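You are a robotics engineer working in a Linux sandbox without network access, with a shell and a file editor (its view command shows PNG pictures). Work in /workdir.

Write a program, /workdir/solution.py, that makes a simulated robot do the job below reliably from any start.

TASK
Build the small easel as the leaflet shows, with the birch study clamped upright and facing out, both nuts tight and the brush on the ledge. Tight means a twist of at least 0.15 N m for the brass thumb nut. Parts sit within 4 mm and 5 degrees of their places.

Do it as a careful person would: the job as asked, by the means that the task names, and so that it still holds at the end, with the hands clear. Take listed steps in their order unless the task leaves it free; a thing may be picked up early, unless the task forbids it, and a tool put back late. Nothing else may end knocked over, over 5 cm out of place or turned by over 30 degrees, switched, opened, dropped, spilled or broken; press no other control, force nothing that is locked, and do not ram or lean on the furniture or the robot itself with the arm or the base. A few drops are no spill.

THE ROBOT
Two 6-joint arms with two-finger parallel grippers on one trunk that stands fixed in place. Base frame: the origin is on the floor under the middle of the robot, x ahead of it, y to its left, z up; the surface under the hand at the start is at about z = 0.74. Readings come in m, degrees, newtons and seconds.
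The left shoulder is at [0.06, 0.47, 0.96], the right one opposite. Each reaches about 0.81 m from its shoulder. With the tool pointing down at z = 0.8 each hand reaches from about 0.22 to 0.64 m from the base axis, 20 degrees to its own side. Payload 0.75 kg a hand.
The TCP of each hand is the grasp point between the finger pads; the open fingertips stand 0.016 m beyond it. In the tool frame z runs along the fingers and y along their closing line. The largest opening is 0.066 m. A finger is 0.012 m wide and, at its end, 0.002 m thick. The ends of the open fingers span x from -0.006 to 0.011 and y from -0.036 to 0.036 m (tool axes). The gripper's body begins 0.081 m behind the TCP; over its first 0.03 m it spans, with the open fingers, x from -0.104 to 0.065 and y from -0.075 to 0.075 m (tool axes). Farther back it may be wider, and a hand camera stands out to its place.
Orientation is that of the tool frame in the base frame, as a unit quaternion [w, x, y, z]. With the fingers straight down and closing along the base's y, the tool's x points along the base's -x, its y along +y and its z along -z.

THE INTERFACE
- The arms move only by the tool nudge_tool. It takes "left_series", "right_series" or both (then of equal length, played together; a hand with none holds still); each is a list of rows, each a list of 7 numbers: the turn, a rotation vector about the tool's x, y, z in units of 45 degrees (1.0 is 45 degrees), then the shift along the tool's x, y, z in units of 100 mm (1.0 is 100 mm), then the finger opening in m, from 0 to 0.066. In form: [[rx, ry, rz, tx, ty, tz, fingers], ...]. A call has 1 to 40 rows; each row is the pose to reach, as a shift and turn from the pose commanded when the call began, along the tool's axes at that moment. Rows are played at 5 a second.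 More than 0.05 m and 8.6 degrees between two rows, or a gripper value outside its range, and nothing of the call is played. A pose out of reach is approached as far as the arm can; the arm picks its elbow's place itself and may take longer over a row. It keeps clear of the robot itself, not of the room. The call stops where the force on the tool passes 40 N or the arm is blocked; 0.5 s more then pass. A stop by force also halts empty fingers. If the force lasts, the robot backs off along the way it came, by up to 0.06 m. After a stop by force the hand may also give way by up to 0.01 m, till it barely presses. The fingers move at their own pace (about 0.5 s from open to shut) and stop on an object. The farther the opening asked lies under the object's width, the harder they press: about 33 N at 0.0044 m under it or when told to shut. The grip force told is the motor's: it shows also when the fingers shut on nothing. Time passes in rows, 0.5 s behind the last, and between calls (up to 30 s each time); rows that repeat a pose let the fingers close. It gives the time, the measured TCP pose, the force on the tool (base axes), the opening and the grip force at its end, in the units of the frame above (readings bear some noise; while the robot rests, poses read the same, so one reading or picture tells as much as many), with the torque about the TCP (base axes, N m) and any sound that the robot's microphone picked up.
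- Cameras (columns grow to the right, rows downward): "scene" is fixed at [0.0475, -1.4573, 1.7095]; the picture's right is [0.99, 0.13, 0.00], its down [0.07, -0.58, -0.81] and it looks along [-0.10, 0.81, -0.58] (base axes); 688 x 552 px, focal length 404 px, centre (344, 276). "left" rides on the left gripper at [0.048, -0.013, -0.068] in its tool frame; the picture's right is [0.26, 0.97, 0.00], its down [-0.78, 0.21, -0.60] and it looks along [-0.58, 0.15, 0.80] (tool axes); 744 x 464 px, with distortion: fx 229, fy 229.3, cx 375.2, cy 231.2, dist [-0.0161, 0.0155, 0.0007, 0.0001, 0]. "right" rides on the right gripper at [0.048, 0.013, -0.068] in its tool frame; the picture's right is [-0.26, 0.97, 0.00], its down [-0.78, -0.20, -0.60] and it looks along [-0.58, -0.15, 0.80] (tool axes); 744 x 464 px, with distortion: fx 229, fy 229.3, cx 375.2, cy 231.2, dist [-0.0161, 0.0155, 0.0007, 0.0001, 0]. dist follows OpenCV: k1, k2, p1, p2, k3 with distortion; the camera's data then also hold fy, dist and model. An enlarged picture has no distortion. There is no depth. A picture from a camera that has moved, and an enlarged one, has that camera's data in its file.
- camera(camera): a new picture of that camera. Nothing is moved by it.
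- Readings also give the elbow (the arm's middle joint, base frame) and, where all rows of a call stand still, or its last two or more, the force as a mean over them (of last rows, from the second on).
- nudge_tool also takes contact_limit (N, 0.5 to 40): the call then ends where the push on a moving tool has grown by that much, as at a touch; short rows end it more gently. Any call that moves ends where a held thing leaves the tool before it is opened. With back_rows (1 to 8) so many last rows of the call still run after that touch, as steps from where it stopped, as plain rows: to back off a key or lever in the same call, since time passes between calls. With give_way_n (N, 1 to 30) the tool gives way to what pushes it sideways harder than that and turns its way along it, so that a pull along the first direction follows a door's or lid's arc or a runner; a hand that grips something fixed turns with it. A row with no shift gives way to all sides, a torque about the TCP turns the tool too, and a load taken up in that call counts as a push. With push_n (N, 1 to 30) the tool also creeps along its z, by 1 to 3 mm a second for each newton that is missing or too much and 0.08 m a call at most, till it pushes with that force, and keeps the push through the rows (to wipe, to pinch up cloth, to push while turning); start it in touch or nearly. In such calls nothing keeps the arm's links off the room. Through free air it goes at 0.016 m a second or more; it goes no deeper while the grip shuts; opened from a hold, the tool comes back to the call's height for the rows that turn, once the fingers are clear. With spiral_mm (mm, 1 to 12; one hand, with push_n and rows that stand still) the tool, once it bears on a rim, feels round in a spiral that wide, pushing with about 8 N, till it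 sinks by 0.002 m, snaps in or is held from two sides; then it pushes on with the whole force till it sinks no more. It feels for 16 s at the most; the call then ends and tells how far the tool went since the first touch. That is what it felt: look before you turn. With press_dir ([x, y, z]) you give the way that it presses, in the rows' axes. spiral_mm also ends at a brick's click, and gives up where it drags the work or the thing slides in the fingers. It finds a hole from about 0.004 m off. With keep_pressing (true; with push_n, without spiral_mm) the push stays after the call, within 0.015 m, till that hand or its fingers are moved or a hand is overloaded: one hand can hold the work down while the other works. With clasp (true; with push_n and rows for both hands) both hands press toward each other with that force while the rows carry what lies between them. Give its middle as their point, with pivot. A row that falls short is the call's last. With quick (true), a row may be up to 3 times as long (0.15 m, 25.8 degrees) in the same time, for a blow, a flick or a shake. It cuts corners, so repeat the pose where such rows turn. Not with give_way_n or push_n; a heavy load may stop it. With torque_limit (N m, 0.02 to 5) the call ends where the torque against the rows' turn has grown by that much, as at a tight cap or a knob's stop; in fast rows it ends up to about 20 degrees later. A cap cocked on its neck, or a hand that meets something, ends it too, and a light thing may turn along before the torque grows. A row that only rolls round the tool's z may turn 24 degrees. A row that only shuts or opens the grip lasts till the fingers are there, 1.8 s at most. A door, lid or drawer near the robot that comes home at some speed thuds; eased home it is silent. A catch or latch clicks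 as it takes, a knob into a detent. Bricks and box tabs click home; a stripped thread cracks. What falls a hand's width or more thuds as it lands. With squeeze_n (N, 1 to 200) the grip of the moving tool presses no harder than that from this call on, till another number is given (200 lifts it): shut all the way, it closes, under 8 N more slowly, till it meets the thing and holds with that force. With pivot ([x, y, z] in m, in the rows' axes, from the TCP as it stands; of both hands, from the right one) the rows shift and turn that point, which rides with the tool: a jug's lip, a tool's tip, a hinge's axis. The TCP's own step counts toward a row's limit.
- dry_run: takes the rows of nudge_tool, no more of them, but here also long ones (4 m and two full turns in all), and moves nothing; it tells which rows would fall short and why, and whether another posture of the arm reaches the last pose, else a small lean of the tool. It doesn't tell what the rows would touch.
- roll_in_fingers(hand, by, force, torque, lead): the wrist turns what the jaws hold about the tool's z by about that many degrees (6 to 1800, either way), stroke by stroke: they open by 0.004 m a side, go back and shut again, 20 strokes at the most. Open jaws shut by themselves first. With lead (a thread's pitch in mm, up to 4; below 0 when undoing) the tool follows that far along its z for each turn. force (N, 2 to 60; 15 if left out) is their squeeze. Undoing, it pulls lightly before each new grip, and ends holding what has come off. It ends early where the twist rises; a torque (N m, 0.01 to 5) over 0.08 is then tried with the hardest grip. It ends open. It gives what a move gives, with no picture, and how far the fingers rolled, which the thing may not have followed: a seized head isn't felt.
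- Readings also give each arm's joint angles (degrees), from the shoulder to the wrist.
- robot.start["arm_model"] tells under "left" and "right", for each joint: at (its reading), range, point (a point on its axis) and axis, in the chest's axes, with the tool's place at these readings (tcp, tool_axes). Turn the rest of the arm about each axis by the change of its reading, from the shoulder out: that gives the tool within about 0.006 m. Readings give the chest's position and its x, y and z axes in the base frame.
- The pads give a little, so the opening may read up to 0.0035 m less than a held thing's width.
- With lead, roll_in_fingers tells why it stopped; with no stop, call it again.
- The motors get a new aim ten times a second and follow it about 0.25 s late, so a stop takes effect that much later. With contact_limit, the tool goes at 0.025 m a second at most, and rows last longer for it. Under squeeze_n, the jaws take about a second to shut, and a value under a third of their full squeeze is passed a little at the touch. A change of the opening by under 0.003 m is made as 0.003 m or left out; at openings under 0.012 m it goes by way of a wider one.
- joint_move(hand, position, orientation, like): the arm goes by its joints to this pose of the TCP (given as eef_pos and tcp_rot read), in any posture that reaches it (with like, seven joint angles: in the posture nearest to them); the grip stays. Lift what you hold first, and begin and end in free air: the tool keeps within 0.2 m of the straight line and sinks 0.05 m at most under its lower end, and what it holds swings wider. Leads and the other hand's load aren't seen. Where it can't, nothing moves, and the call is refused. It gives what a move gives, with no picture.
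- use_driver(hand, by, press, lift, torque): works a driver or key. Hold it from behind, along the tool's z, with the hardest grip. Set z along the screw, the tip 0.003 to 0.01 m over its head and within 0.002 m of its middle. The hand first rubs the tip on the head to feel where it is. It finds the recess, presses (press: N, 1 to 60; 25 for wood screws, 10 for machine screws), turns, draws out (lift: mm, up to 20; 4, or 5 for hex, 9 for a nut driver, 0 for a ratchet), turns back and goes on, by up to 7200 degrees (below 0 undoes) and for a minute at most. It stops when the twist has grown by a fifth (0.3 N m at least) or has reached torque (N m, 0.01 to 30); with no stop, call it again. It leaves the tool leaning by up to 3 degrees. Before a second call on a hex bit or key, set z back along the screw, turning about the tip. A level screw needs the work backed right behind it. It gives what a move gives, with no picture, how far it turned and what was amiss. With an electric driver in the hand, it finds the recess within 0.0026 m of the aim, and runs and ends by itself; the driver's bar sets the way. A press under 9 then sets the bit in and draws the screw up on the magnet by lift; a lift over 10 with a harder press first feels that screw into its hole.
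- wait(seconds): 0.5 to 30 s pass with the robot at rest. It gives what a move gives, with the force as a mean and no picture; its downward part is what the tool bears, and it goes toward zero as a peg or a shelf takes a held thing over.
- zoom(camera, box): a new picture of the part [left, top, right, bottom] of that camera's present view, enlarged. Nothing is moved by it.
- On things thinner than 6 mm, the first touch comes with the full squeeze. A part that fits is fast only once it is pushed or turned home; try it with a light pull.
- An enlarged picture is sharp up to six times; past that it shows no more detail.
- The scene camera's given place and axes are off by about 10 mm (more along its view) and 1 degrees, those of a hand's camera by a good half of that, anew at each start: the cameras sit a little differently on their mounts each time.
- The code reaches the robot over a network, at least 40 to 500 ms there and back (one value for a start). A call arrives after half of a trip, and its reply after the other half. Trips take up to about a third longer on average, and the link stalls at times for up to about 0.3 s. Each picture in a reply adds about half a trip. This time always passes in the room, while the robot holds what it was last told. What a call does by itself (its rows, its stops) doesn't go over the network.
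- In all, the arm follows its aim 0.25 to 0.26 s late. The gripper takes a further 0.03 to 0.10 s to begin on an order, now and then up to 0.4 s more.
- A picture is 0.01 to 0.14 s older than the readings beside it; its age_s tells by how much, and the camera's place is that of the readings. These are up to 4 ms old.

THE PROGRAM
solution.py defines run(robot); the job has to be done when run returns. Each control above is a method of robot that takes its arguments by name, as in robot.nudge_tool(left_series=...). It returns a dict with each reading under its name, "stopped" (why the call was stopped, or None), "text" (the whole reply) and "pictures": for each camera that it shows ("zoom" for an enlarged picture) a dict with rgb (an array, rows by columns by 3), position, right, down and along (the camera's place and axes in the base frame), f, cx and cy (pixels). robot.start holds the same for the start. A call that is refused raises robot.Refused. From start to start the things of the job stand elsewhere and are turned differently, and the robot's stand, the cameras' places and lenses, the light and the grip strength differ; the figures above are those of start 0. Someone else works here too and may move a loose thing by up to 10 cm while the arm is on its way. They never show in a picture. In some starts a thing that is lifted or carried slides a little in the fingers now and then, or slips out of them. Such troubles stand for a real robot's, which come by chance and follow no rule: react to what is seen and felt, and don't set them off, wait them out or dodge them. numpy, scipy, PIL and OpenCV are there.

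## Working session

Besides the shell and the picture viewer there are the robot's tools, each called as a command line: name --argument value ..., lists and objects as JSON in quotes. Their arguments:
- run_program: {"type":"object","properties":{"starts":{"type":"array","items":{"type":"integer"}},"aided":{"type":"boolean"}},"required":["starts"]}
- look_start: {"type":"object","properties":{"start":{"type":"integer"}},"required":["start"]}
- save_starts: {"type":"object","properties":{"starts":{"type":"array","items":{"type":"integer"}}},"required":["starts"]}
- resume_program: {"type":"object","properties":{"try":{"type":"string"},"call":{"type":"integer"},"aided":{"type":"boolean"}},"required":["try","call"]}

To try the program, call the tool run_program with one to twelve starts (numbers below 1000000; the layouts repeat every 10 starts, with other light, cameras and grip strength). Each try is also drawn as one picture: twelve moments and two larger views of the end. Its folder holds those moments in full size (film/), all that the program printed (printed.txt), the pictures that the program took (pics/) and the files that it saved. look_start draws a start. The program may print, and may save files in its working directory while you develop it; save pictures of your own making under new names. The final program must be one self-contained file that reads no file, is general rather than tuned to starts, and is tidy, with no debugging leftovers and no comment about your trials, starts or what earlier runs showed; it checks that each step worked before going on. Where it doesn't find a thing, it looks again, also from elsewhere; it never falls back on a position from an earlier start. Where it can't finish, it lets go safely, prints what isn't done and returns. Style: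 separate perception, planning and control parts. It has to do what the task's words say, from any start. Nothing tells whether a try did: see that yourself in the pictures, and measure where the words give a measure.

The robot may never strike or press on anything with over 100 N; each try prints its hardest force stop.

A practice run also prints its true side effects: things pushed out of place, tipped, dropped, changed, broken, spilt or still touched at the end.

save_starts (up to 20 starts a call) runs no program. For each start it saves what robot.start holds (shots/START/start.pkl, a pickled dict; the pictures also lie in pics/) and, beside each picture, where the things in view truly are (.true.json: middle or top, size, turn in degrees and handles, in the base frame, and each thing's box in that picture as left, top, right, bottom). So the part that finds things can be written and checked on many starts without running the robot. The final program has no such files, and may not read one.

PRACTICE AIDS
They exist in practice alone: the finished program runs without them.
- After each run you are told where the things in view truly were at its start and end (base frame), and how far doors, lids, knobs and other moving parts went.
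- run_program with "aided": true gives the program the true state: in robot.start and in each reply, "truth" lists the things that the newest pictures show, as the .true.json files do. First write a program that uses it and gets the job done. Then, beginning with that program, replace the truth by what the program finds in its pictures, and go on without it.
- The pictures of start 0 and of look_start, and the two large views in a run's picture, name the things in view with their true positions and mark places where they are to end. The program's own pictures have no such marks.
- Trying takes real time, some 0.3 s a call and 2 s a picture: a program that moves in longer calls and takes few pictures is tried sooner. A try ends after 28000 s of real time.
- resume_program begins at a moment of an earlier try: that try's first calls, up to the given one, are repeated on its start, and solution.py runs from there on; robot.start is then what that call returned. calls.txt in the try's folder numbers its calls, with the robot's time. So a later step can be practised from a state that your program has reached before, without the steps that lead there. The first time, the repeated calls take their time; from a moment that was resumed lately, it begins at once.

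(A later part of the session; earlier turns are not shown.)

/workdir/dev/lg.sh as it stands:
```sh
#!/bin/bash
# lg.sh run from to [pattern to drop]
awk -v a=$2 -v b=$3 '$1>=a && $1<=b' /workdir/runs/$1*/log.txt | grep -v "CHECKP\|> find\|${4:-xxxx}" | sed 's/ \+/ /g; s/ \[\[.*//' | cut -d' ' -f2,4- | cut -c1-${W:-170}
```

View /workdir/pics/m.png

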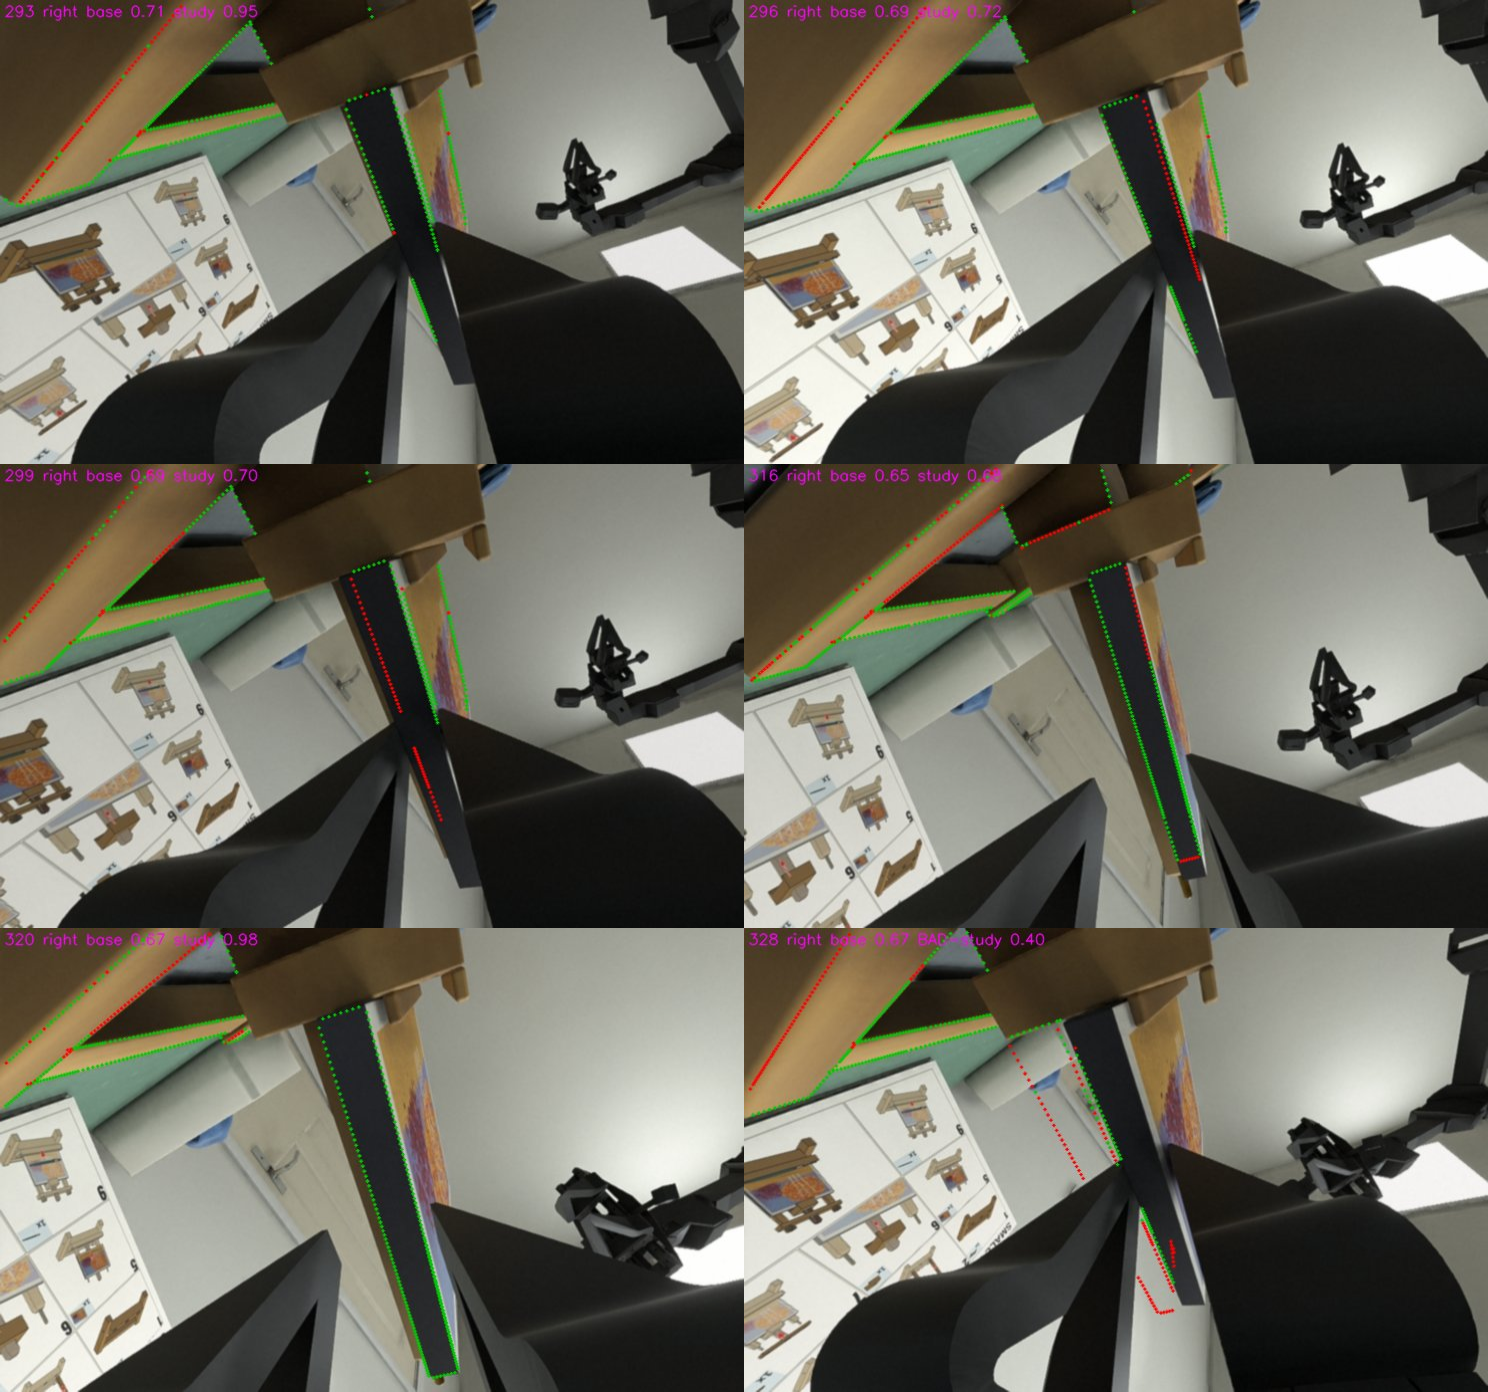

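```bash
cd /workdir; cat src/j_*.py; for s in 30 31 32 34 35 36 37 38 39; do echo == $s; grep -h "drag study" runs/030_start$s/log.txt | sed 's/ \+/ /g' | cut -d' ' -f2,4- | cut -c1-110 | awk '/PLAN/{print} /\* drag/{printf "%s/%s ", $6, $NF} END{print ""}'; done
```

```text
# ============================================================================
# PLANNING 2: where each part goes, and the ways to hold it
# ============================================================================

# seats: poses in the sockets' axes. gates: the heights over its seat at which the part meets a hole or a post.
# tips: where along its y it does so. leeway: how far off they may be. drop: the height at which it is let go.
# alike: moves from the seat that will do as well. mass: in kilograms.
Fitting = collections.namedtuple("Fitting", "seats gates tips leeway drop alike mass")
HALF_TURNS, BOTH_POSTS = [np.eye(4), rz(180)], (POST_GAP, -POST_GAP)
ALONG_GROOVE = [shift(y=y) for y in (0, -0.04, -0.05, -0.06, -0.07)]
FITTINGS_OF = {
    "upright": Fitting([shift(0, y, -SOCKET_DEPTH) for y in BOTH_POSTS], [SOCKET_DEPTH], [0], 0.002, 0, HALF_TURNS, 0.04),
    "ledge": Fitting([np.eye(4)], [0.201, 0.175], BOTH_POSTS, 0.0028, 0, [np.eye(4)], 0.11),
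    "mast": Fitting([shift(z=-SOCKET_DEPTH)], [SOCKET_DEPTH + 0.0135], [0], 0.0028, 0, HALF_TURNS, 0.05),
    "study": Fitting([shift(-0.0148, 0, 0.0135)], [0.007], (0.06, -0.02), 0.0016, 0, ALONG_GROOVE, 0.16),
    "clamp": Fitting([shift(z=0.1385)], [0.0815], [0], 0.0028, 0, HALF_TURNS, 0.035),
    "rail": Fitting([shift(z=0.175)], [0.045, 0.026], BOTH_POSTS, 0.0018, 0, HALF_TURNS, 0.045),
    "nut": Fitting([shift(0, y, 0.189) for y in BOTH_POSTS], [0.005], [0], 0.0014, 0.007, [rz(a) for a in range(0, 360, 15)], 0.05),
    "brush": Fitting([shift(-0.0305, 0, 0.0189)], [0.008], BOTH_POSTS, 0.003, 0.016, [ry(a) for a in range(0, 360, 10)], 0.01),
}
STAND_OFF, LIFT, HOVER = 0.05, 0.055, 0.025
NUT_PINCH = PINCH * [0.5, 1, 1]


def opening_for(width):
    return np.minimum(width + np.where(width < 0.011, 0.008, 0.013), FULLY_OPEN)


class Grasps:
    """Poses of the tool in a part's axes, the part's width between the fingers, and a cost for each."""

    def __init__(self, poses, widths, costs):
        self.poses, self.widths, self.costs = np.array(poses), np.array(widths), np.array(costs)
        self.openings = opening_for(self.widths)

    def __len__(self):
        return len(self.poses)

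    def __getitem__(self, index):
        index = np.atleast_1d(index)
        return Grasps(self.poses[index], self.widths[index], self.costs[index])

    def best(self, costs, count):
        """The cheapest, at these further costs."""
        total = self.costs + costs
        order = np.argsort(total, kind="stable")[:min(count, np.isfinite(total).sum())]
        return Grasps(self.poses[order], self.widths[order], total[order])

    def varied(self, count):
        """The indices of the first few that differ clearly from one another."""
        points, free, chosen = apply_each(self.poses, PINCH), np.ones(len(self), bool), []
        while free.any() and len(chosen) < count:
            chosen.append(free.argmax())
            alike = np.einsum("nij,ij->nj", self.poses[:, :3, 1:3], self.poses[chosen[-1], :3, 1:3]).min(axis=1) > 0.8
            free &= ~alike | (np.linalg.norm(points - points[chosen[-1]], axis=1) > 0.015)
        return chosen

    def twists(self, part, places):
        """For each grasp and place, the torque in N m with which the part's weight tries to swing it between the fingers."""
        levers = np.cross(self.poses[:, :3, 1], SHAPES[part].centre - apply_each(self.poses, PINCH))
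        return np.abs(levers @ places[:, 2, :3].T) * 9.8 * FITTINGS_OF[part].mass


def pinches(closing, width, points, step=15, cost=0.0, skews=(0,), pinch=PINCH):
    """Grasps from all round a closing line, either way up. Width and points are in millimetres."""
    across = unit(np.cross(closing, EX if abs(closing[2]) > 0.9 else EZ))
    first = pose(np.c_[across, closing, np.cross(across, closing)], (0, 0, 0))
    return [(shift(*np.array(point) / 1000) @ first @ ry(angle) @ rx(slant) @ flip @ shift(*-pinch), width / 1000, cost + (slant / 9) ** 2)
            for point in points for angle in np.arange(0, 360, step) for slant in skews for flip in HALF_TURNS]


def grasp_table(part):
    if part in ("upright", "mast"):
        points = [(0, 0, z) for z in range(45, 200 if part == "upright" else 240, 20)]
        return pinches(EX, 16, points) + pinches(EY, 18, points)
    if part == "ledge":
        return (pinches(EX, 58, [(-13.85, y, 7.5) for y in (0, 35, -35, 70, -70, 90, -90, 96, -96)], 7.5)
                + pinches(EZ, 20.5, [(-30, 0, 10.25)], cost=1) + pinches(EZ, 13.5, [(6, 35, 6.75), (6, -35, 6.75)], cost=1))
    if part == "study":
        points = [(0, -83.5, z) for z in (45, 63, 90)] + [(0, y, z) for y in (0, -15, -30, -45) for z in (70, 95, 112)]
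        return pinches(EX, 12, points, 10, skews=(0, 5, -5, 10, -10))
    if part == "clamp":
        return pinches(EY, 50, [(0, 0, 9)], 7.5) + pinches(EX, 56, [(0, 0, 9)], 7.5, cost=0.3)
    if part == "rail":
        return (pinches(EX, 30, [(0, y, 7.5) for y in (0, 25, -25, 50, -50, 78, -78)], 10)
                + pinches(EZ, 14, [(0, 35, 7), (0, -35, 7)], cost=1))
    if part == "nut":
        return [grasp for a in range(0, 180, 10) for z in (8, 10.5)
                for grasp in pinches(rz(a)[:3, 0], 1000 * NUT_WIDTH, [(0, 0, z)], 7.5, (z - 8) / 10, pinch=NUT_PINCH)]
    if part == "brush":
        return [grasp for a in range(0, 180, 30) for grasp in pinches(ry(a)[:3, 0], 10.6, [(0, 0, 0)], pinch=PINCH - 0.0015 * EZ)]
    return [(tool, width, 8 * abs(x) / 1000 + tool[2, 2] ** 2)
            for x in range(-72, 50, 12) for tool, width, _ in pinches(EY, 24, [(x, -107, 13), (x, 107, 13)], 10)]


@functools.lru_cache(maxsize=None)
def grasps_of(part):
    """The grasps in which the open hand clears the part. Those near its middle are the cheapest."""
    grasps, itself = Grasps(*zip(*grasp_table(part))), Obstacles([(SHAPES[part], np.eye(4))])
    gaps = [itself.hand_gaps(side, grasps.poses @ shift(z=-back), grasps.openings, 0.003) for side, back in zip(SIDES, (0, 0.025))]
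    twists = np.linalg.norm(grasps.twists(part, np.array([np.eye(4), rx(90), ry(90)])), axis=1) if part in FITTINGS_OF else 0
    return grasps.best(np.where(np.min(gaps, axis=0) > 0.001, twists / 0.1, np.inf), len(grasps))


def off_axis(grasps):
    """A cost for how far grasps are from holding a nut straight from above, so that the tool's roll turns it."""
    tilts = np.degrees(np.arccos(np.clip(-grasps.poses[:, 2, 2], -1, 1)))
    return np.where((tilts < 8) & (np.linalg.norm(grasps.poses[:, :2, 3], axis=1) < 0.005), (tilts / 5) ** 2, np.inf)


def lines_of(places, grasps, lift):
    """For each place and grasp the tool's poses: from the top of the lift down to the grasp, and back from it."""
    tools = places[None, :, None] @ grasps.poses[:, None, None]
    count = 1 + int(np.ceil(np.linalg.norm(lift) / 0.025))
    raised = np.array([shift(*lift * share) for share in np.linspace(1, 0, count)]) @ tools
    backed = tools @ np.array([shift(z=-STAND_OFF * share) for share in (0.5, 1)])
    return np.concatenate([raised, backed], axis=2)


== 30
272 PLAN drag study 14 [right,pinch[ 0. -45. 70.] z[ 0. 1. -0.] y[-1. -0. -0.],6] [ 474.6 -115.7 810.9]
-54.3/0.6 -40.4/1.0 295 PLAN drag study 8 [right,pinch[ 0. -83.5 63. ] z[ 0. 1. -0.] y[-1. -0. -0.],8] [ 475.7 -115.8 810.6]
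-29.6/1.0 -21./3.2 0.6/3.7 1.6/3.9 1.9/4.4 2.9/4.7 0.4/3.6 935 PLAN drag study 1 None [ 475.1 -115.6 810.4]
936 PLAN drag study 1 None [ 475.1 -115.7 810.4]
937 PLAN drag study 1 None [ 475.1 -115.7 810.4]
938 PLAN drag study 1 None [ 475.1 -115.7 810.4]
939 PLAN drag study 1 None [ 475.1 -115.7 810.4]
940 PLAN drag study 1 None [ 475.1 -115.7 810.4]

== 31
327 PLAN drag study 14 [right,pinch[ 0. -45. 70.] z[ 0. 1. -0.] y[-1. -0. -0.],6] [421.7 -68.6 810.7]
-55.5/1.4 -39.9/1.4 348 PLAN drag study 8 [right,pinch[ 0. -83.5 63. ] z[ 0. 1. -0.] y[-1. -0. -0.],8] [420.6 -68.8 810.6]
-30.8/1.4 -15.5/1.5 -0.1/1.4 
== 32
297 PLAN drag study 14 [right,pinch[ 0. -45. 70.] z[ 0. 1. -0.] y[-1. -0. -0.],6] [473. -63.4 810.2]
-55.5/1.1 -40.3/1.5 318 PLAN drag study 8 [right,pinch[ 0. -83.5 90. ] z[ 0. 1. -0.] y[-1. -0. -0.],8] [473.7 -63.3 810.1]
-28.8/0.8 -20./2.6 -0.7/2.7 -0.3/2.7 -2.2/1.4 -1.3/1.6 -0.8/1.5 
== 34
247 PLAN drag study 13 [right,pinch[ 0. -45. 70.] z[ 0. 1. -0.] y[-1. -0. -0.],4] [467.5 -20.5 811. ]
-56./0.9 -43.7/1.4 268 PLAN drag study 9 [right,pinch[ 0. -83.5 45. ] z[ 0. 1. -0.] y[-1. -0. -0.],9] [468.5 -20.4 809.3]
-29.7/1.2 -14.4/1.4 0.6/1.2 0.7/1.1 0.7/1.6 1./2.2 -0.3/2.2 
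== 35
349 PLAN drag study 14 [right,pinch[ 0. -45. 70.] z[ 0. 1. -0.] y[-1. -0. -0.],6] [ 420. -122.1 810.6]
-54.1/1.4 -44.3/3.5 370 PLAN drag study 9 [right,pinch[ 0. -83.5 63. ] z[ 0. 1. -0.] y[-1. -0. -0.],9] [ 422. -122.2 810.6]
-28.8/1.1 -18.8/3.1 0.8/2.8 0.9/3.0 0.8/3.2 -0.9/2.8 0.6/2.9 
== 36
299 PLAN drag study 14 [right,pinch[ 0. -45. 70.] z[ 0. 1. -0.] y[-1. -0. -0.],6] [524. -23.1 811. ]
-55.1/1.1 -40.3/1.4 321 PLAN drag study 8 [right,pinch[ 0. -83.5 90. ] z[ 0. 1. -0.] y[-1. -0. -0.],8] [524.7 -23.2 810.9]
-30.6/1.0 -14.5/0.9 -0.2/0.8 
== 37
239 PLAN drag study 12 [right,pinch[ 0. -83.5 63. ] z[ 0. 1. -0.] y[-1. -0. -0.],12] [416.2 -86.1 810.7]
-44.8/1.5 -30.7/2.1 -15.1/2.4 -0.3/2.6 0./2.7 -0.1/2.8 -0.1/2.8 -0.2/3.0 
== 38
239 PLAN drag study 14 [right,pinch[ 0. -45. 70.] z[ 0. 1. -0.] y[-1. -0. -0.],6] [465.9 -7.1 811. ]
-54.9/1.3 -39.5/1.4 261 PLAN drag study 8 [right,pinch[ 0. -83.5 63. ] z[ 0. 1. -0.] y[-1. -0. -0.],8] [465.6 -7.4 812.2]
-29.8/1.2 -15.8/1.6 -1.3/1.8 1.4/1.0 0.3/1.1 847 PLAN drag study 1 [right,pinch[ 0. -83.5 45. ] z[ 0.1 1. -0. ] y[-1. 0.1 -0. ],1] [468.5 -7.6 811.3]
2./2.1 1./2.8 -0.8/2.8 0.5/2.7 0.1/2.8 
== 39
262 PLAN drag study 14 [right,pinch[ 0. -45. 70.] z[ 0. 1. -0.] y[-1. -0. -0.],6] [426. -65.2 810.8]
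-55.6/1.4 -39.7/1.5 283 PLAN drag study 8 [right,pinch[ 0. -83.5 63. ] z[ 0. 1. -0.] y[-1. -0. -0.],8] [425.7 -65.3 810.6]
-29.6/1.5 -19.6/3.4 0.9/2.9 -2.4/2.2 0.9/1.8 -1.2/1.4 -0.4/1.2 
```

```bash
cd /workdir; for s in 31 37 36 30 32 35 34 38; do echo == $s; awk '/STEP 11/{f=1} /STEP 12/{f=0} f' runs/030_start$s/log.txt | grep -h "drag base\|TROUBLE" | sed 's/ \+/ /g; s/\[ /[/g' | cut -d' ' -f2,4- | awk '/PLAN|TROUBLE/{if(n)print ""; n=0; print substr($0,1,150)} /\* drag/{n++; gsub(/[\[\]]/,""); printf "(%d,%d,%s|%s|%s) ", $5,$6,$9,$11,$13} END{print ""}' | uniq -f1 | head -14; done
```

```text
== 31
450 PLAN drag base 28 [right,pinch[-72. 107. 13.] z[0.5 0. -0.9] y[0. 1. 0.],26] [386.1 -296.6 751. ]
(453,-80,2.6|0.9|5.1) (439,-108,6.1|0.4|6.5) (437,-142,2.4|-4.1|6.9) (435,-166,2.3|-5.2|7.5) (435,-186,1.2|-6.3|7.6) (434,-209,1.6|-5.9|8.1) (434,-233,1.6|-6.0|8.5) (430,-254,2.7|-6.1|9.4) (414,-286,2.8|-7.6|9.6) 
493 PLAN drag base 3 [right,pinch[-72. 107. 13.] z[0.5 0. -0.9] y[0. 1. 0.],1] [386.1 -296.7 751. ]
(415,-286,2.9|-2.1|4.1) 
510 PLAN drag base 3 [right,pinch[-72. 107. 13.] z[0.5 0. -0.9] y[0. 1. 0.],1] [386.1 -296.7 751. ]
(415,-286,3.0|-1.8|4.0) 
527 PLAN drag base 3 [right,pinch[-72. 107. 13.] z[0.5 0. -0.9] y[0. 1. 0.],1] [386.1 -296.7 751. ]
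(415,-287,3.0|-1.8|4.0) 
544 PLAN drag base 3 [right,pinch[-72. 107. 13.] z[0.5 0. -0.9] y[0. 1. 0.],1] [386.1 -296.7 751. ]
(415,-287,3.0|-2.3|3.9) 
561 PLAN drag base 3 [right,pinch[-72. 107. 13.] z[0.5 0. -0.9] y[0. 1. 0.],1] [386.1 -296.7 751. ]
(414,-286,2.7|-2.0|3.8) 
578 PLAN drag base 3 [right,pinch[-72. 107. 13.] z[0.5 0. -0.9] y[0. 1. 0.],1] [386.1 -296.7 751. ]
(414,-287,2.7|-1.4|4.3) 
== 37
355 PLAN drag base 26 [right,pinch[-72. 107. 13.] z[0.5 0. -0.9] y[0. 1. 0.],23] [375.3 -313.1 750.7]
(442,-101,2.0|1.8|5.5) (430,-133,1.3|0.2|6.5) (426,-166,-0.0|-0.8|7.4) (425,-190,-0.3|-0.8|8.1) (425,-209,-0.3|-0.4|8.7) (424,-235,-0.5|-0.5|8.7) (424,-258,-0.3|-0.1|9.0) (408,-291,1.2|0.3|9.1) 
393 PLAN drag base 4 [right,pinch[-72. 107. 13.] z[0.5 0. -0.9] y[0. 1. 0.],2] [375.4 -313. 750.7]
(405,-299,2.0|-0.7|5.4) 
410 PLAN drag base 4 [right,pinch[-72. 107. 13.] z[0.5 0. -0.9] y[0. 1. 0.],1] [375.5 -313. 750.7]
(405,-299,2.0|-1.7|5.1) 
427 PLAN drag base 4 [right,pinch[-72. 107. 13.] z[0.5 0. -0.9] y[0. 1. 0.],1] [375.5 -313. 750.7]
(404,-300,2.1|-1.3|5.0) 
444 PLAN drag base 3 None [375.5 -313. 750.7]
444 TROUBLE there is no way to drag the base
445 PLAN drag base 3 None [375.5 -313. 750.7]
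445 TROUBLE there is no way to drag the base
446 PLAN drag base 3 None [375.5 -313. 750.7]
446 TROUBLE there is no way to drag the base
== 36
466 PLAN drag base 32 [right,pinch[-60. -107. 13.] z[0.8 0. -0.6] y[0. -1. 0.],25] [445.7 -268.4 750.4]
(553,-32,-0.1|0.2|4.6) (533,-68,0.1|0.4|5.2) (529,-94,1.9|1.1|6.5) (530,-118,1.4|0.4|7.9) (531,-137,1.1|-0.0|9.1) (533,-165,0.6|-0.6|9.4) (534,-189,0.6|-0.7|9.6) (528,-214,-0.5|-1.3|9.8) (513,-246,-1.1|-1.3|9.6) 
510 PLAN drag base 7 [right,pinch[-72. 107. 13.] z[0.6 0. -0.8] y[0. 1. 0.],7] [445.7 -268.3 750.3]
(503,-248,1.2|1.6|4.3) (477,-246,2.5|1.5|5.4) (453,-258,4.6|0.9|5.8) (450,-260,3.4|-1.9|6.6) 
== 30
430 PLAN drag base 29 [right,pinch[-72. 107. 13.] z[0.5 0. -0.9] y[0. 1. 0.],29] [416.9 -350.2 750.8]
(507,-126,2.5|1.2|5.4) (491,-161,3.5|0.5|6.5) (488,-195,2.1|-1.3|7.3) (488,-220,1.3|-1.7|7.9) (487,-239,1.1|-1.5|8.5) (487,-262,1.5|-1.0|9.2) (489,-288,1.0|-1.4|9.2) (472,-323,2.3|-0.8|8.8) (453,-336,4.5|-1.1|8.7) (421,-344,2.8|-3.4|8.8) 
== 32
471 PLAN drag base 32 [right,pinch[-72. 107. 13.] z[0.5 0. -0.9] y[0. 1. 0.],32] [411.3 -296.9 750.6]
(508,-67,2.4|0.8|5.3) (498,-93,4.0|0.8|6.9) (488,-134,3.1|-1.1|7.5) (487,-160,2.0|-2.0|8.0) (488,-179,1.6|-2.1|8.5) (488,-204,1.7|-1.7|8.4) (488,-230,1.6|-1.8|8.0) (483,-248,2.7|-1.1|8.7) (468,-279,2.6|-1.6|9.3) (435,-286,3.2|-1.6|7.0) (417,-291,4.7|-2.2|6.4) 
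== 35
486 PLAN drag base 20 [right,pinch[-72. 107. 13.] z[0.5 0. -0.9] y[0. 1. 0.],20] [413.2 -314.2 751.2]
(445,-138,3.0|1.6|4.9) (433,-169,2.3|0.1|6.0) (432,-190,1.4|-0.8|6.8) (430,-222,0.9|-1.1|7.1) (430,-259,0.3|-1.1|7.2) (431,-275,1.2|-0.3|7.8) (416,-308,2.6|0.2|8.3) 
== 34
416 PLAN drag base 29 [right,pinch[-72. -107. 13.] z[0.6 0. -0.8] y[0. 1. 0.],20] [398.1 -260.4 750.8]
(492,-42,0.5|0.3|4.6) (476,-71,1.1|0.9|4.9) (474,-85,2.1|1.3|6.4) (475,-114,2.2|0.8|8.4) (479,-153,1.2|-0.1|9.6) (480,-173,0.9|-0.6|10.0) (475,-203,0.6|-0.5|10.0) 
450 PLAN drag base 9 [right,pinch[-72. 107. 13.] z[0.5 0. -0.9] y[0. 1. 0.],8] [398. -260.4 750.8]
(465,-220,3.4|1.6|5.5) (436,-243,2.6|0.1|5.4) (408,-250,2.6|-0.4|5.2) 
== 38
401 PLAN drag base 29 [right,pinch[-72. -107. 13.] z[0.6 0. -0.8] y[0. 1. 0.],20] [401.2 -247.8 750.6]
(491,-29,1.2|0.2|4.2) (477,-56,2.5|0.9|5.0) (475,-72,3.3|1.1|6.2) (476,-101,3.1|0.6|7.6) (478,-134,2.7|-0.2|8.4) (480,-158,2.3|-0.6|9.4) (477,-192,1.2|-1.3|9.1) 
437 PLAN drag base 9 [right,pinch[-72. 107. 13.] z[0.5 0. -0.9] y[0. 1. 0.],8] [401.2 -248. 750.6]
(468,-211,3.8|1.6|4.4) (441,-228,4.8|1.0|4.3) (412,-236,3.8|-0.6|5.0) 
```

```bash
cd /workdir; cat src/d_*.py; sed -n 1,164p src/i_*.py | grep -n "def strain" -A14; cat dev/env.py dev/tools.py 2>/dev/null | head -60
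```

```text
# ============================================================================
# KINEMATICS of one arm: waist, shoulder, elbow, forearm roll, wrist, tool roll
# ============================================================================

UPPER_ARM, UPPER_ARM_KINK = float(np.hypot(0.3, 0.06)), float(np.degrees(np.arctan2(0.06, 0.3)))
FOREARM, HAND = 0.3, 0.1998
LOWEST = np.array([-110, -70, 22, -167, 12, -168.0])
HIGHEST = np.array([110, 67.5, 150, 167, 116, 168.0])
JOINT_AXIS = [2, 1, 1, 2, 1, 2]
MASSES = [(0.0, 0, 0, 0), (0.8, 0.01, 0, 0.21), (0.35, 0, 0, 0.1), (0.4, 0, 0, 0.25), (0.12, 0, 0, 0.04), (0.7, -0.012, 0, 0.105)]


def spin(axis, angles):
    """Rotation matrices about a coordinate axis."""
    cos, sin = np.cos(np.radians(angles)), np.sin(np.radians(angles))
    i, j = (axis + 1) % 3, (axis + 2) % 3
    m = np.zeros(np.shape(angles) + (3, 3))
    m[..., axis, axis], m[..., i, i], m[..., j, j], m[..., j, i], m[..., i, j] = 1, cos, cos, sin, -sin
    return m


class Linkage:
    """Angles and poses may be stacked along leading axes."""

    def __init__(self, root):
        self.root = root

    def frames(self, angles):
        """The poses of the six links, each on its joint's axis, and of the TCP."""
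        angles = np.asarray(angles, float)
        frames = np.tile(np.eye(4), angles.shape[:-1] + (7, 1, 1))
        rotation, position = self.root[:3, :3], self.root[:3, 3]
        for k, reach in enumerate([(0, 0, 0), (0.06, 0, 0.3), (0, 0, 0), (0, 0, FOREARM), (0, 0, 0), (0, 0, HAND)]):
            rotation = rotation @ spin(JOINT_AXIS[k], angles[..., k])
            frames[..., k, :3, :3], frames[..., k, :3, 3] = rotation, position
            position = position + rotation @ reach
        frames[..., 6, :3, :3], frames[..., 6, :3, 3] = rotation, position
        return frames

    def tool(self, angles):
        return self.frames(angles)[..., 6, :, :]

    def jacobian(self, angles):
        """The tool's twist for one radian of each joint."""
        frames = self.frames(angles)
        axes, back = frames[np.arange(6), :3, JOINT_AXIS], frames[6, :3, :3].T
        return np.vstack([back @ np.cross(axes, frames[6, :3, 3] - frames[:6, :3, 3]).T, back @ axes.T])

    def weight(self, angles, load=0.0, middle=np.zeros(3)):
        """The torque on each joint, in N m, of the links' weight and of a load with its middle in the tool's axes."""
        frames, masses = self.frames(angles), np.vstack([MASSES, np.r_[load, middle]])
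        pulls = np.outer(-9.8 * masses[:, 0], EZ)
        centres = np.einsum("kij,kj->ki", frames[:, :3, :3], masses[:, 1:]) + frames[:, :3, 3]
        moments, forces = (np.cumsum(part[::-1], axis=0)[:0:-1] for part in (np.cross(centres, pulls), pulls))
        return ((moments - np.cross(frames[:6, :3, 3], forces)) * frames[np.arange(6), :3, JOINT_AXIS]).sum(axis=1)

    def solve(self, tools):
        """The angles that give each pose; not-a-number where it is out of reach."""
        tools = inv(self.root) @ tools
        wrist = tools[..., :3, 3] - tools[..., :3, 2] * HAND
        far = np.linalg.norm(wrist, axis=-1)
        with np.errstate(invalid="ignore"):
            slope = np.degrees(np.arccos(wrist[..., 2] / far))
            lift = np.degrees(np.arccos((UPPER_ARM ** 2 + far ** 2 - FOREARM ** 2) / (2 * UPPER_ARM * far)))
            drop = np.degrees(np.arccos((FOREARM ** 2 + far ** 2 - UPPER_ARM ** 2) / (2 * FOREARM * far)))
        waist = np.degrees(np.arctan2(wrist[..., 1], wrist[..., 0]))
        rest = np.swapaxes(spin(2, waist) @ spin(1, slope + drop), -1, -2) @ tools[..., :3, :3]
        hand = [np.arctan2(rest[..., 1, 2], rest[..., 0, 2]), np.arccos(np.clip(rest[..., 2, 2], -1, 1)),
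                np.arctan2(rest[..., 2, 1], -rest[..., 2, 0])]
        angles = np.stack([waist, slope - lift - UPPER_ARM_KINK, drop + lift + UPPER_ARM_KINK, *np.degrees(hand)], axis=-1)
        return np.where(np.all((angles > LOWEST) & (angles < HIGHEST), axis=-1, keepdims=True), angles, np.nan)


ARM = Linkage(np.eye(4))


def strain(angles):
    """A cost that grows towards the joints' limits and is infinite out of reach."""
    room = np.minimum(angles - LOWEST, HIGHEST - angles) / [20, 15, 25, 30, 20, 25]
    return np.nan_to_num((np.clip(1 - room, 0, 1) ** 2).sum(axis=-1), nan=np.inf)


import pickle,time,json,sys,glob,os
for f in sorted(glob.glob('/workdir/src/*.py')): exec(compile(open(f).read(),f,'exec'))
exec(open('/workdir/dev/tools.py').read())
np.set_printoptions(precision=2,suppress=True,linewidth=170)
U=np.array([1e3,1e3,1e3,57.3,57.3,57.3])
def overlay(pic,items,name=None):
    im=np.clip(pic.rgb,0,255).astype(np.uint8)
    for o,ag in items:
        for k,u in enumerate(o.pixels):
            c=(0,0,255) if ag is None else ((0,200,0) if ag[k]>.3 else (255,0,0))
            cv2.circle(im,tuple(int(v) for v in np.rint(u*8)),8,c,-1,cv2.LINE_AA,3)
    if name: cv2.putText(im,name,(5,18),0,.55,(255,0,255),2)
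    return im
def sheet(ims,fn,n=3,scale=1):
    while len(ims)%n: ims=ims+[ims[0]*0]
    h=max(i.shape[0] for i in ims); w=max(i.shape[1] for i in ims)
    ims=[np.pad(i,((0,h-i.shape[0]),(0,w-i.shape[1]),(0,0))) for i in ims]
    W=np.vstack([np.hstack(ims[k:k+n]) for k in range(0,len(ims),n)])
    cv2.imwrite(fn,cv2.resize(W,None,fx=scale,fy=scale,interpolation=cv2.INTER_AREA)[...,::-1])
def campose(p):
    u,_,v=np.linalg.svd(np.c_[p['right'],p['down'],p['along']]); return pose(u@v,p['position'])
def drawblocks(im,pic,poses,halves,col=(255,255,0)):
    S=np.array(list(itertools.product((-1,1),repeat=3)))
    for M,h in zip(poses,halves):
        P=apply(M,S*h); u=pic.project(P)
        for a in range(8):
            for b in (1,2,4):
                if a<a^b and P[a,2]>.01 and P[a^b,2]>.01: cv2.line(im,tuple(int(v) for v in u[a]),tuple(int(v) for v in u[a^b]),col,1,cv2.LINE_AA)
def logpics(run,tag): return [e for e in pickle.load(open(f'/workdir/runs/{run}/log.pkl','rb')) if e[0]=='pic' and e[2] in tag]
def loadview(run,n):
    d=glob.glob('/workdir/runs/'+run+'*')[0]; side,f,c,tint,st=pickle.load(open(d+'/v%04d.pkl'%n,'rb'))
    T=Tracker([0,0,.96]); T.__dict__.update(pickle.loads(st))
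    js=sorted(glob.glob(d+'/pics/*_zoom.json')); vs=[int(x[-8:-4]) for x in sorted(glob.glob(d+'/v*.pkl'))]; k=vs.index(n)-len(vs)
    js.sort(key=lambda p:int(os.path.basename(p).split('_')[0]))
    pic=Picture(dict(f=f,cx=c[0]+.5,cy=c[1]+.5,rgb=cv2.imread(js[k][:-4]+'png')[...,::-1]),tint)
    return side,pic,T
def offline_eyes(T,pic):
    E=Eyes.__new__(Eyes); E.tracker=T; E.tint={s:pic.tint.copy() for s in SIDES}; E.picture=lambda *a,**k:pic; return E
def loadck(run,n):
    d=pickle.load(open(glob.glob('/workdir/runs/'+run+'*')[0]+'/ck%04d.pkl'%n,'rb')); T=Tracker([0,0,.96]); T.__dict__.update(d['T']); return T
```

```bash
cd /workdir; W=190 dev/lg.sh 030_start36 537 680 "see " | head -110
```

```text
537 = ledge [0.8 0.6 1. ] [-0.2 -0.4 -0.4]
537 = mast [-4.4 1.4 0.4] [-0.3 2.5 -1.3]
537 = upright 1 [-1.4 -0.2 0.5] [-0.2 1.9 -0.2]
537 = upright 2 [ 1.6 -0.3 0.7] [ 0.7 -1.9 -0.5]
537 = rail [6.4 2.2 1. ] [-0.2 0.8 -0.1]
537 = study [ 1.4 -0.1 0.8] [-0.1 1.6 0.3]
537 = clamp [ 3.8 2.5 -0.5] [-0.1 4.5 0.6]
537 STEP 12
537 PLAN nut 1 [left,pinch[-0.3 1.5 8. ] z[ 0. -0. -1.] y[1. 0.2 0. ],lay 1.1] [-47. 50. 68. 0. 63. -24.]
537 > reach_for left nut 1 pinch[-0.3 1.5 8. ] z[ 0. -0. -1.] y[1. 0.2 0. ]
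538 grip left 37.2 -> 36.9 0.0
539 move left 285mm err [ 0.1 0.4 -0.1] 0.2deg F [-3.2 0.8 0.4] w 36.9
539 grip left 37.2 -> 36.9 0.1
541 move left 26mm err [1.8 0.1 1.3] 0.2deg F [ 0. -0.4 2.1] w 36.9
542 move left 2mm err [1.7 0.1 0.8] 0.0deg F [0.1 0.1 2. ] w 36.9
544 move left 21mm err [-0.1 -1.1 0.3] 0.2deg F [-2.7 0.9 0.2] w 36.9
545 grip left 0.0 -> 23.6 33.0
546 move left 55mm err [-1. -0.4 -0.8] 0.2deg F [ 0.6 0.5 -3.1] w 23.6
547 PLAN nut 1 [left,pinch[0. 0.9 8.3] z[-0. 0. -1.] y[1. 0.2 0. ],lay 0.6] [ -46. 47. 73. -0. 60. -100.]
547 > lay left nut 1 lay 0.6
548 move left 239mm err [-0.6 -0. 0.3] 0.2deg F [-2.8 3.9 0.2] w 23.6
550 move left 43mm err [ 0.8 -1. 1.1] 0.4deg F [ 1. -0.1 0.2] w 23.6
552 move left 16mm contact err [ 0.9 -0.8 3.9] 0.5deg F [-3.3 2.5 6.6] w 23.6
552 > let_go left
554 grip left 36.6 -> 36.5 0.1
555 move left 50mm contact err [ 0.1 0.7 -1.2] 0.4deg F [-0.5 -0.8 -1.5] w 36.5
556 PLAN nut 1 [right,pinch[ 0.6 -1. 11.4] z[ 0.3 -0.5 -0.8] y[-0.9 -0.5 0. ],lay 3.3] [ 56. 54. 68. -42. 64. -71.]
556 > reach_for right nut 1 pinch[ 0.6 -1. 11.4] z[ 0.3 -0.5 -0.8] y[-0.9 -0.5 0. ]
556 > park left
557 move left 430mm err [ 0.3 -0.4 0.4] 0.3deg F [ 2.5 -1.3 1.3] w 36.5
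558 move right 228mm err [1.2 1. 0.7] 0.3deg F [-2.3 -2.3 0.7] w 38.0
559 grip right 37.2 -> 38.0 0.1
561 move right 29mm err [-0.3 0.5 1.1] 0.3deg F [-3.5 -5.3 2. ] w 38.0
563 move right 21mm err [ 0.7 -0.7 0.8] 0.3deg F [-3.6 -5.7 2. ] w 38.0
564 grip right 0.0 -> 23.9 33.3
565 move right 55mm err [-0.4 1.3 1.9] 0.3deg F [ 2. 3.6 -2.3] w 23.9
566 PLAN nut 1 [right,pinch[ 0.6 -0.8 11.1] z[ 0.3 -0.5 -0.8] y[-0.9 -0.5 -0. ],lay 2.8] [ 55. 47. 82. -52. 41. -85.]
566 > lay right nut 1 lay 2.8
568 move right 162mm err [1. 0.6 0.2] 0.4deg F [ 3.6 3.8 -1.9] w 23.9
570 move right 43mm err [-0.7 0.8 0.4] 0.2deg F [-2.9 -4.2 1.5] w 23.9
572 move right 16mm contact err [1.3 1. 4.3] 0.4deg F [-3.4 -4.8 5.5] w 23.9
572 > let_go right
574 grip right 36.9 -> 36.9 0.0
575 move right 50mm contact err [ 0.9 -0.2 0.8] 0.2deg F [ 2.7 3.5 -2.7] w 36.9
576 PLAN nut 1 [right,pinch[-1.3 0.7 7.8] z[ 0.1 -0.1 -1. ] y[0.5 0.9 0. ],seat 2.7] [33. 29. 60. 5. 93. -0.]
576 > reach_for right nut 1 pinch[-1.3 0.7 7.8] z[ 0.1 -0.1 -1. ] y[0.5 0.9 0. ]
578 move right 36mm err [-0.5 -0.3 -0.2] 0.3deg F [-4.2 -3.4 0.5] w 36.9
579 grip right 37.2 -> 36.9 0.0
581 move right 30mm err [-0. 1. 0.8] 0.1deg F [-4.1 -4.2 1.3] w 36.9
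583 move right 21mm err [-0. 1.3 1.3] 0.2deg F [-4.1 -4.1 0.9] w 36.9
584 move right 2mm err [ 0.2 0.7 -0.7] 0.2deg F [2.2 1.1 0.8] w 36.9
585 grip right 0.0 -> 23.9 33.2
586 move right 55mm err [0.1 0.5 1.5] 0.3deg F [-0.9 0.8 -2.9] w 23.9
587 PLAN nut 1 [right,pinch[-1.4 0.9 7.5] z[ 0.1 -0.1 -1. ] y[0.5 0.9 0. ],seat 2.2] [33. 29. 59. 6. 94. -0.]
588 move right 237mm err [-0.5 0.4 0.7] 0.1deg F [4.5 3.1 1.7] w 23.9
588 > watch left [ 0.5 -0.2 1. ] [nut 1,upright 1]
589 move left 562mm err [ 1. 0. -0.3] 0.3deg F [-2.1 2.9 2.3] w 36.5
591 * nut 1 offs [ 0.1 -1.3 37.9] turn [-0.2 -0.8 0. ] doubt 0.44 pinch [-1.9 1.2 8. ] z [ 5.3 -2.8 -57. ]
591 > line_up 0.0170
592 move right 21mm err [-0. 0.3 0.5] 0.4deg F [6.5 4.8 1.3] w 23.9
594 * nut 1 offs [-0.4 0.3 17.5] turn [-0.1 0. -0.1] doubt 0.39 pinch [-1.8 1.1 7.9] z [ 5.6 -2.9 -56.9]
594 > lower 0.0040
595 move right 14mm contact err [-1.3 0.8 2.8] 0.6deg F [6.8 3.3 3.7] w 23.9
597 * nut 1 offs [-0.4 0. 6.8] turn [0.2 0.1 0. ] doubt 0.68 pinch [-1.6 1. 7.7] z [ 6.3 -3.3 -56.9]
597 > park left
598 move left 561mm err [0.2 0.8 0.3] 0.2deg F [ 2.5 -1. 1.4] w 36.5
599 move right 2mm contact err [ 0.2 -1.1 0.1] 0.2deg F [-4.6 -3.5 -0.4] w 23.9
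599 * twist 0.071 idle 0.060 roll 64 small 0
599 TROUBLE the right arm cannot turn the nut 1
599 > let_go right
601 grip right 36.9 -> 36.9 0.0
601 TROUBLE the right arm cannot reach that far
603 > park left
604 move left 2mm err [ 0.3 -0.4 -1. ] 0.4deg F [-2.2 2. -1.6] w 36.5
604 > reach_for right nut 1 pinch[ 0.3 -1.5 7. ] z[-0. 0. -1.] y[-1. -0.1 0. ]
604 > park left
605 move left 1mm err [0.5 0.7 0.1] 0.4deg F [ 2. -1. 2.2] w 36.5
605 > park left
606 move left 1mm err [ 0.3 0.3 -0.6] 0.3deg F [-1.3 1.2 -1.5] w 36.5
606 TROUBLE the right arm has no free way
608 > park left
609 move left 1mm err [ 0.5 -0.1 -0.4] 0.1deg F [2.3 0.3 0.5] w 36.5
609 > reach_for right nut 1 pinch[ 0.3 -1.5 7. ] z[-0. 0. -1.] y[-1. -0.1 0. ]
609 > park left
610 move left 1mm err [ 0.8 0.3 -0.4] 0.3deg F [ 1.6 -1.1 1.3] w 36.5
610 > park left
611 move left 1mm err [-0. -0.3 -0.6] 0.4deg F [ 2.1 -0.1 1.1] w 36.5
611 TROUBLE the right arm has no free way
613 > park left
614 move left 1mm err [-0.3 -0.2 -0.6] 0.4deg F [ 0.1 -1.6 -1.3] w 36.5
614 > reach_for right nut 1 pinch[ 0.3 -1.5 7. ] z[-0. 0. -1.] y[-1. -0.1 0. ]
614 > park left
615 move left 1mm err [ 0.2 -0. 0.6] 0.4deg F [ 2. -0.4 -0.2] w 36.5
615 > park left
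616 move left 1mm err [ 0.5 0.2 -0.5] 0.2deg F [-2.4 0.7 -1.1] w 36.5
616 TROUBLE the right arm has no free way
618 > park left
619 move left 1mm err [0.6 0.3 0.2] 0.3deg F [ 1.6 0.5 -0.9] w 36.5
619 > reach_for right nut 1 pinch[ 0.3 -1.5 7. ] z[-0. 0. -1.] y[-1. -0.1 0. ]
619 > park left
620 move left 1mm err [0.3 0.6 0.3] 0.3deg F [1.6 0.4 2. ] w 36.5
620 > park left
621 move left 1mm err [-0.4 0.3 -0.5] 0.3deg F [ 0.5 -0.5 2.1] w 36.5
621 TROUBLE the right arm has no free way
623 > park left
624 move left 1mm err [ 0.1 0.9 -0.7] 0.3deg F [-2.4 -0.6 -1.5] w 36.5
624 > reach_for right nut 1 pinch[ 0.3 -1.5 7. ] z[-0. 0. -1.] y[-1. -0.1 0. ]
624 > park left
625 move left 1mm err [1.3 0.6 0.6] 0.4deg F [ 0.6 0.8 -0.9] w 36.5
625 > park left
```

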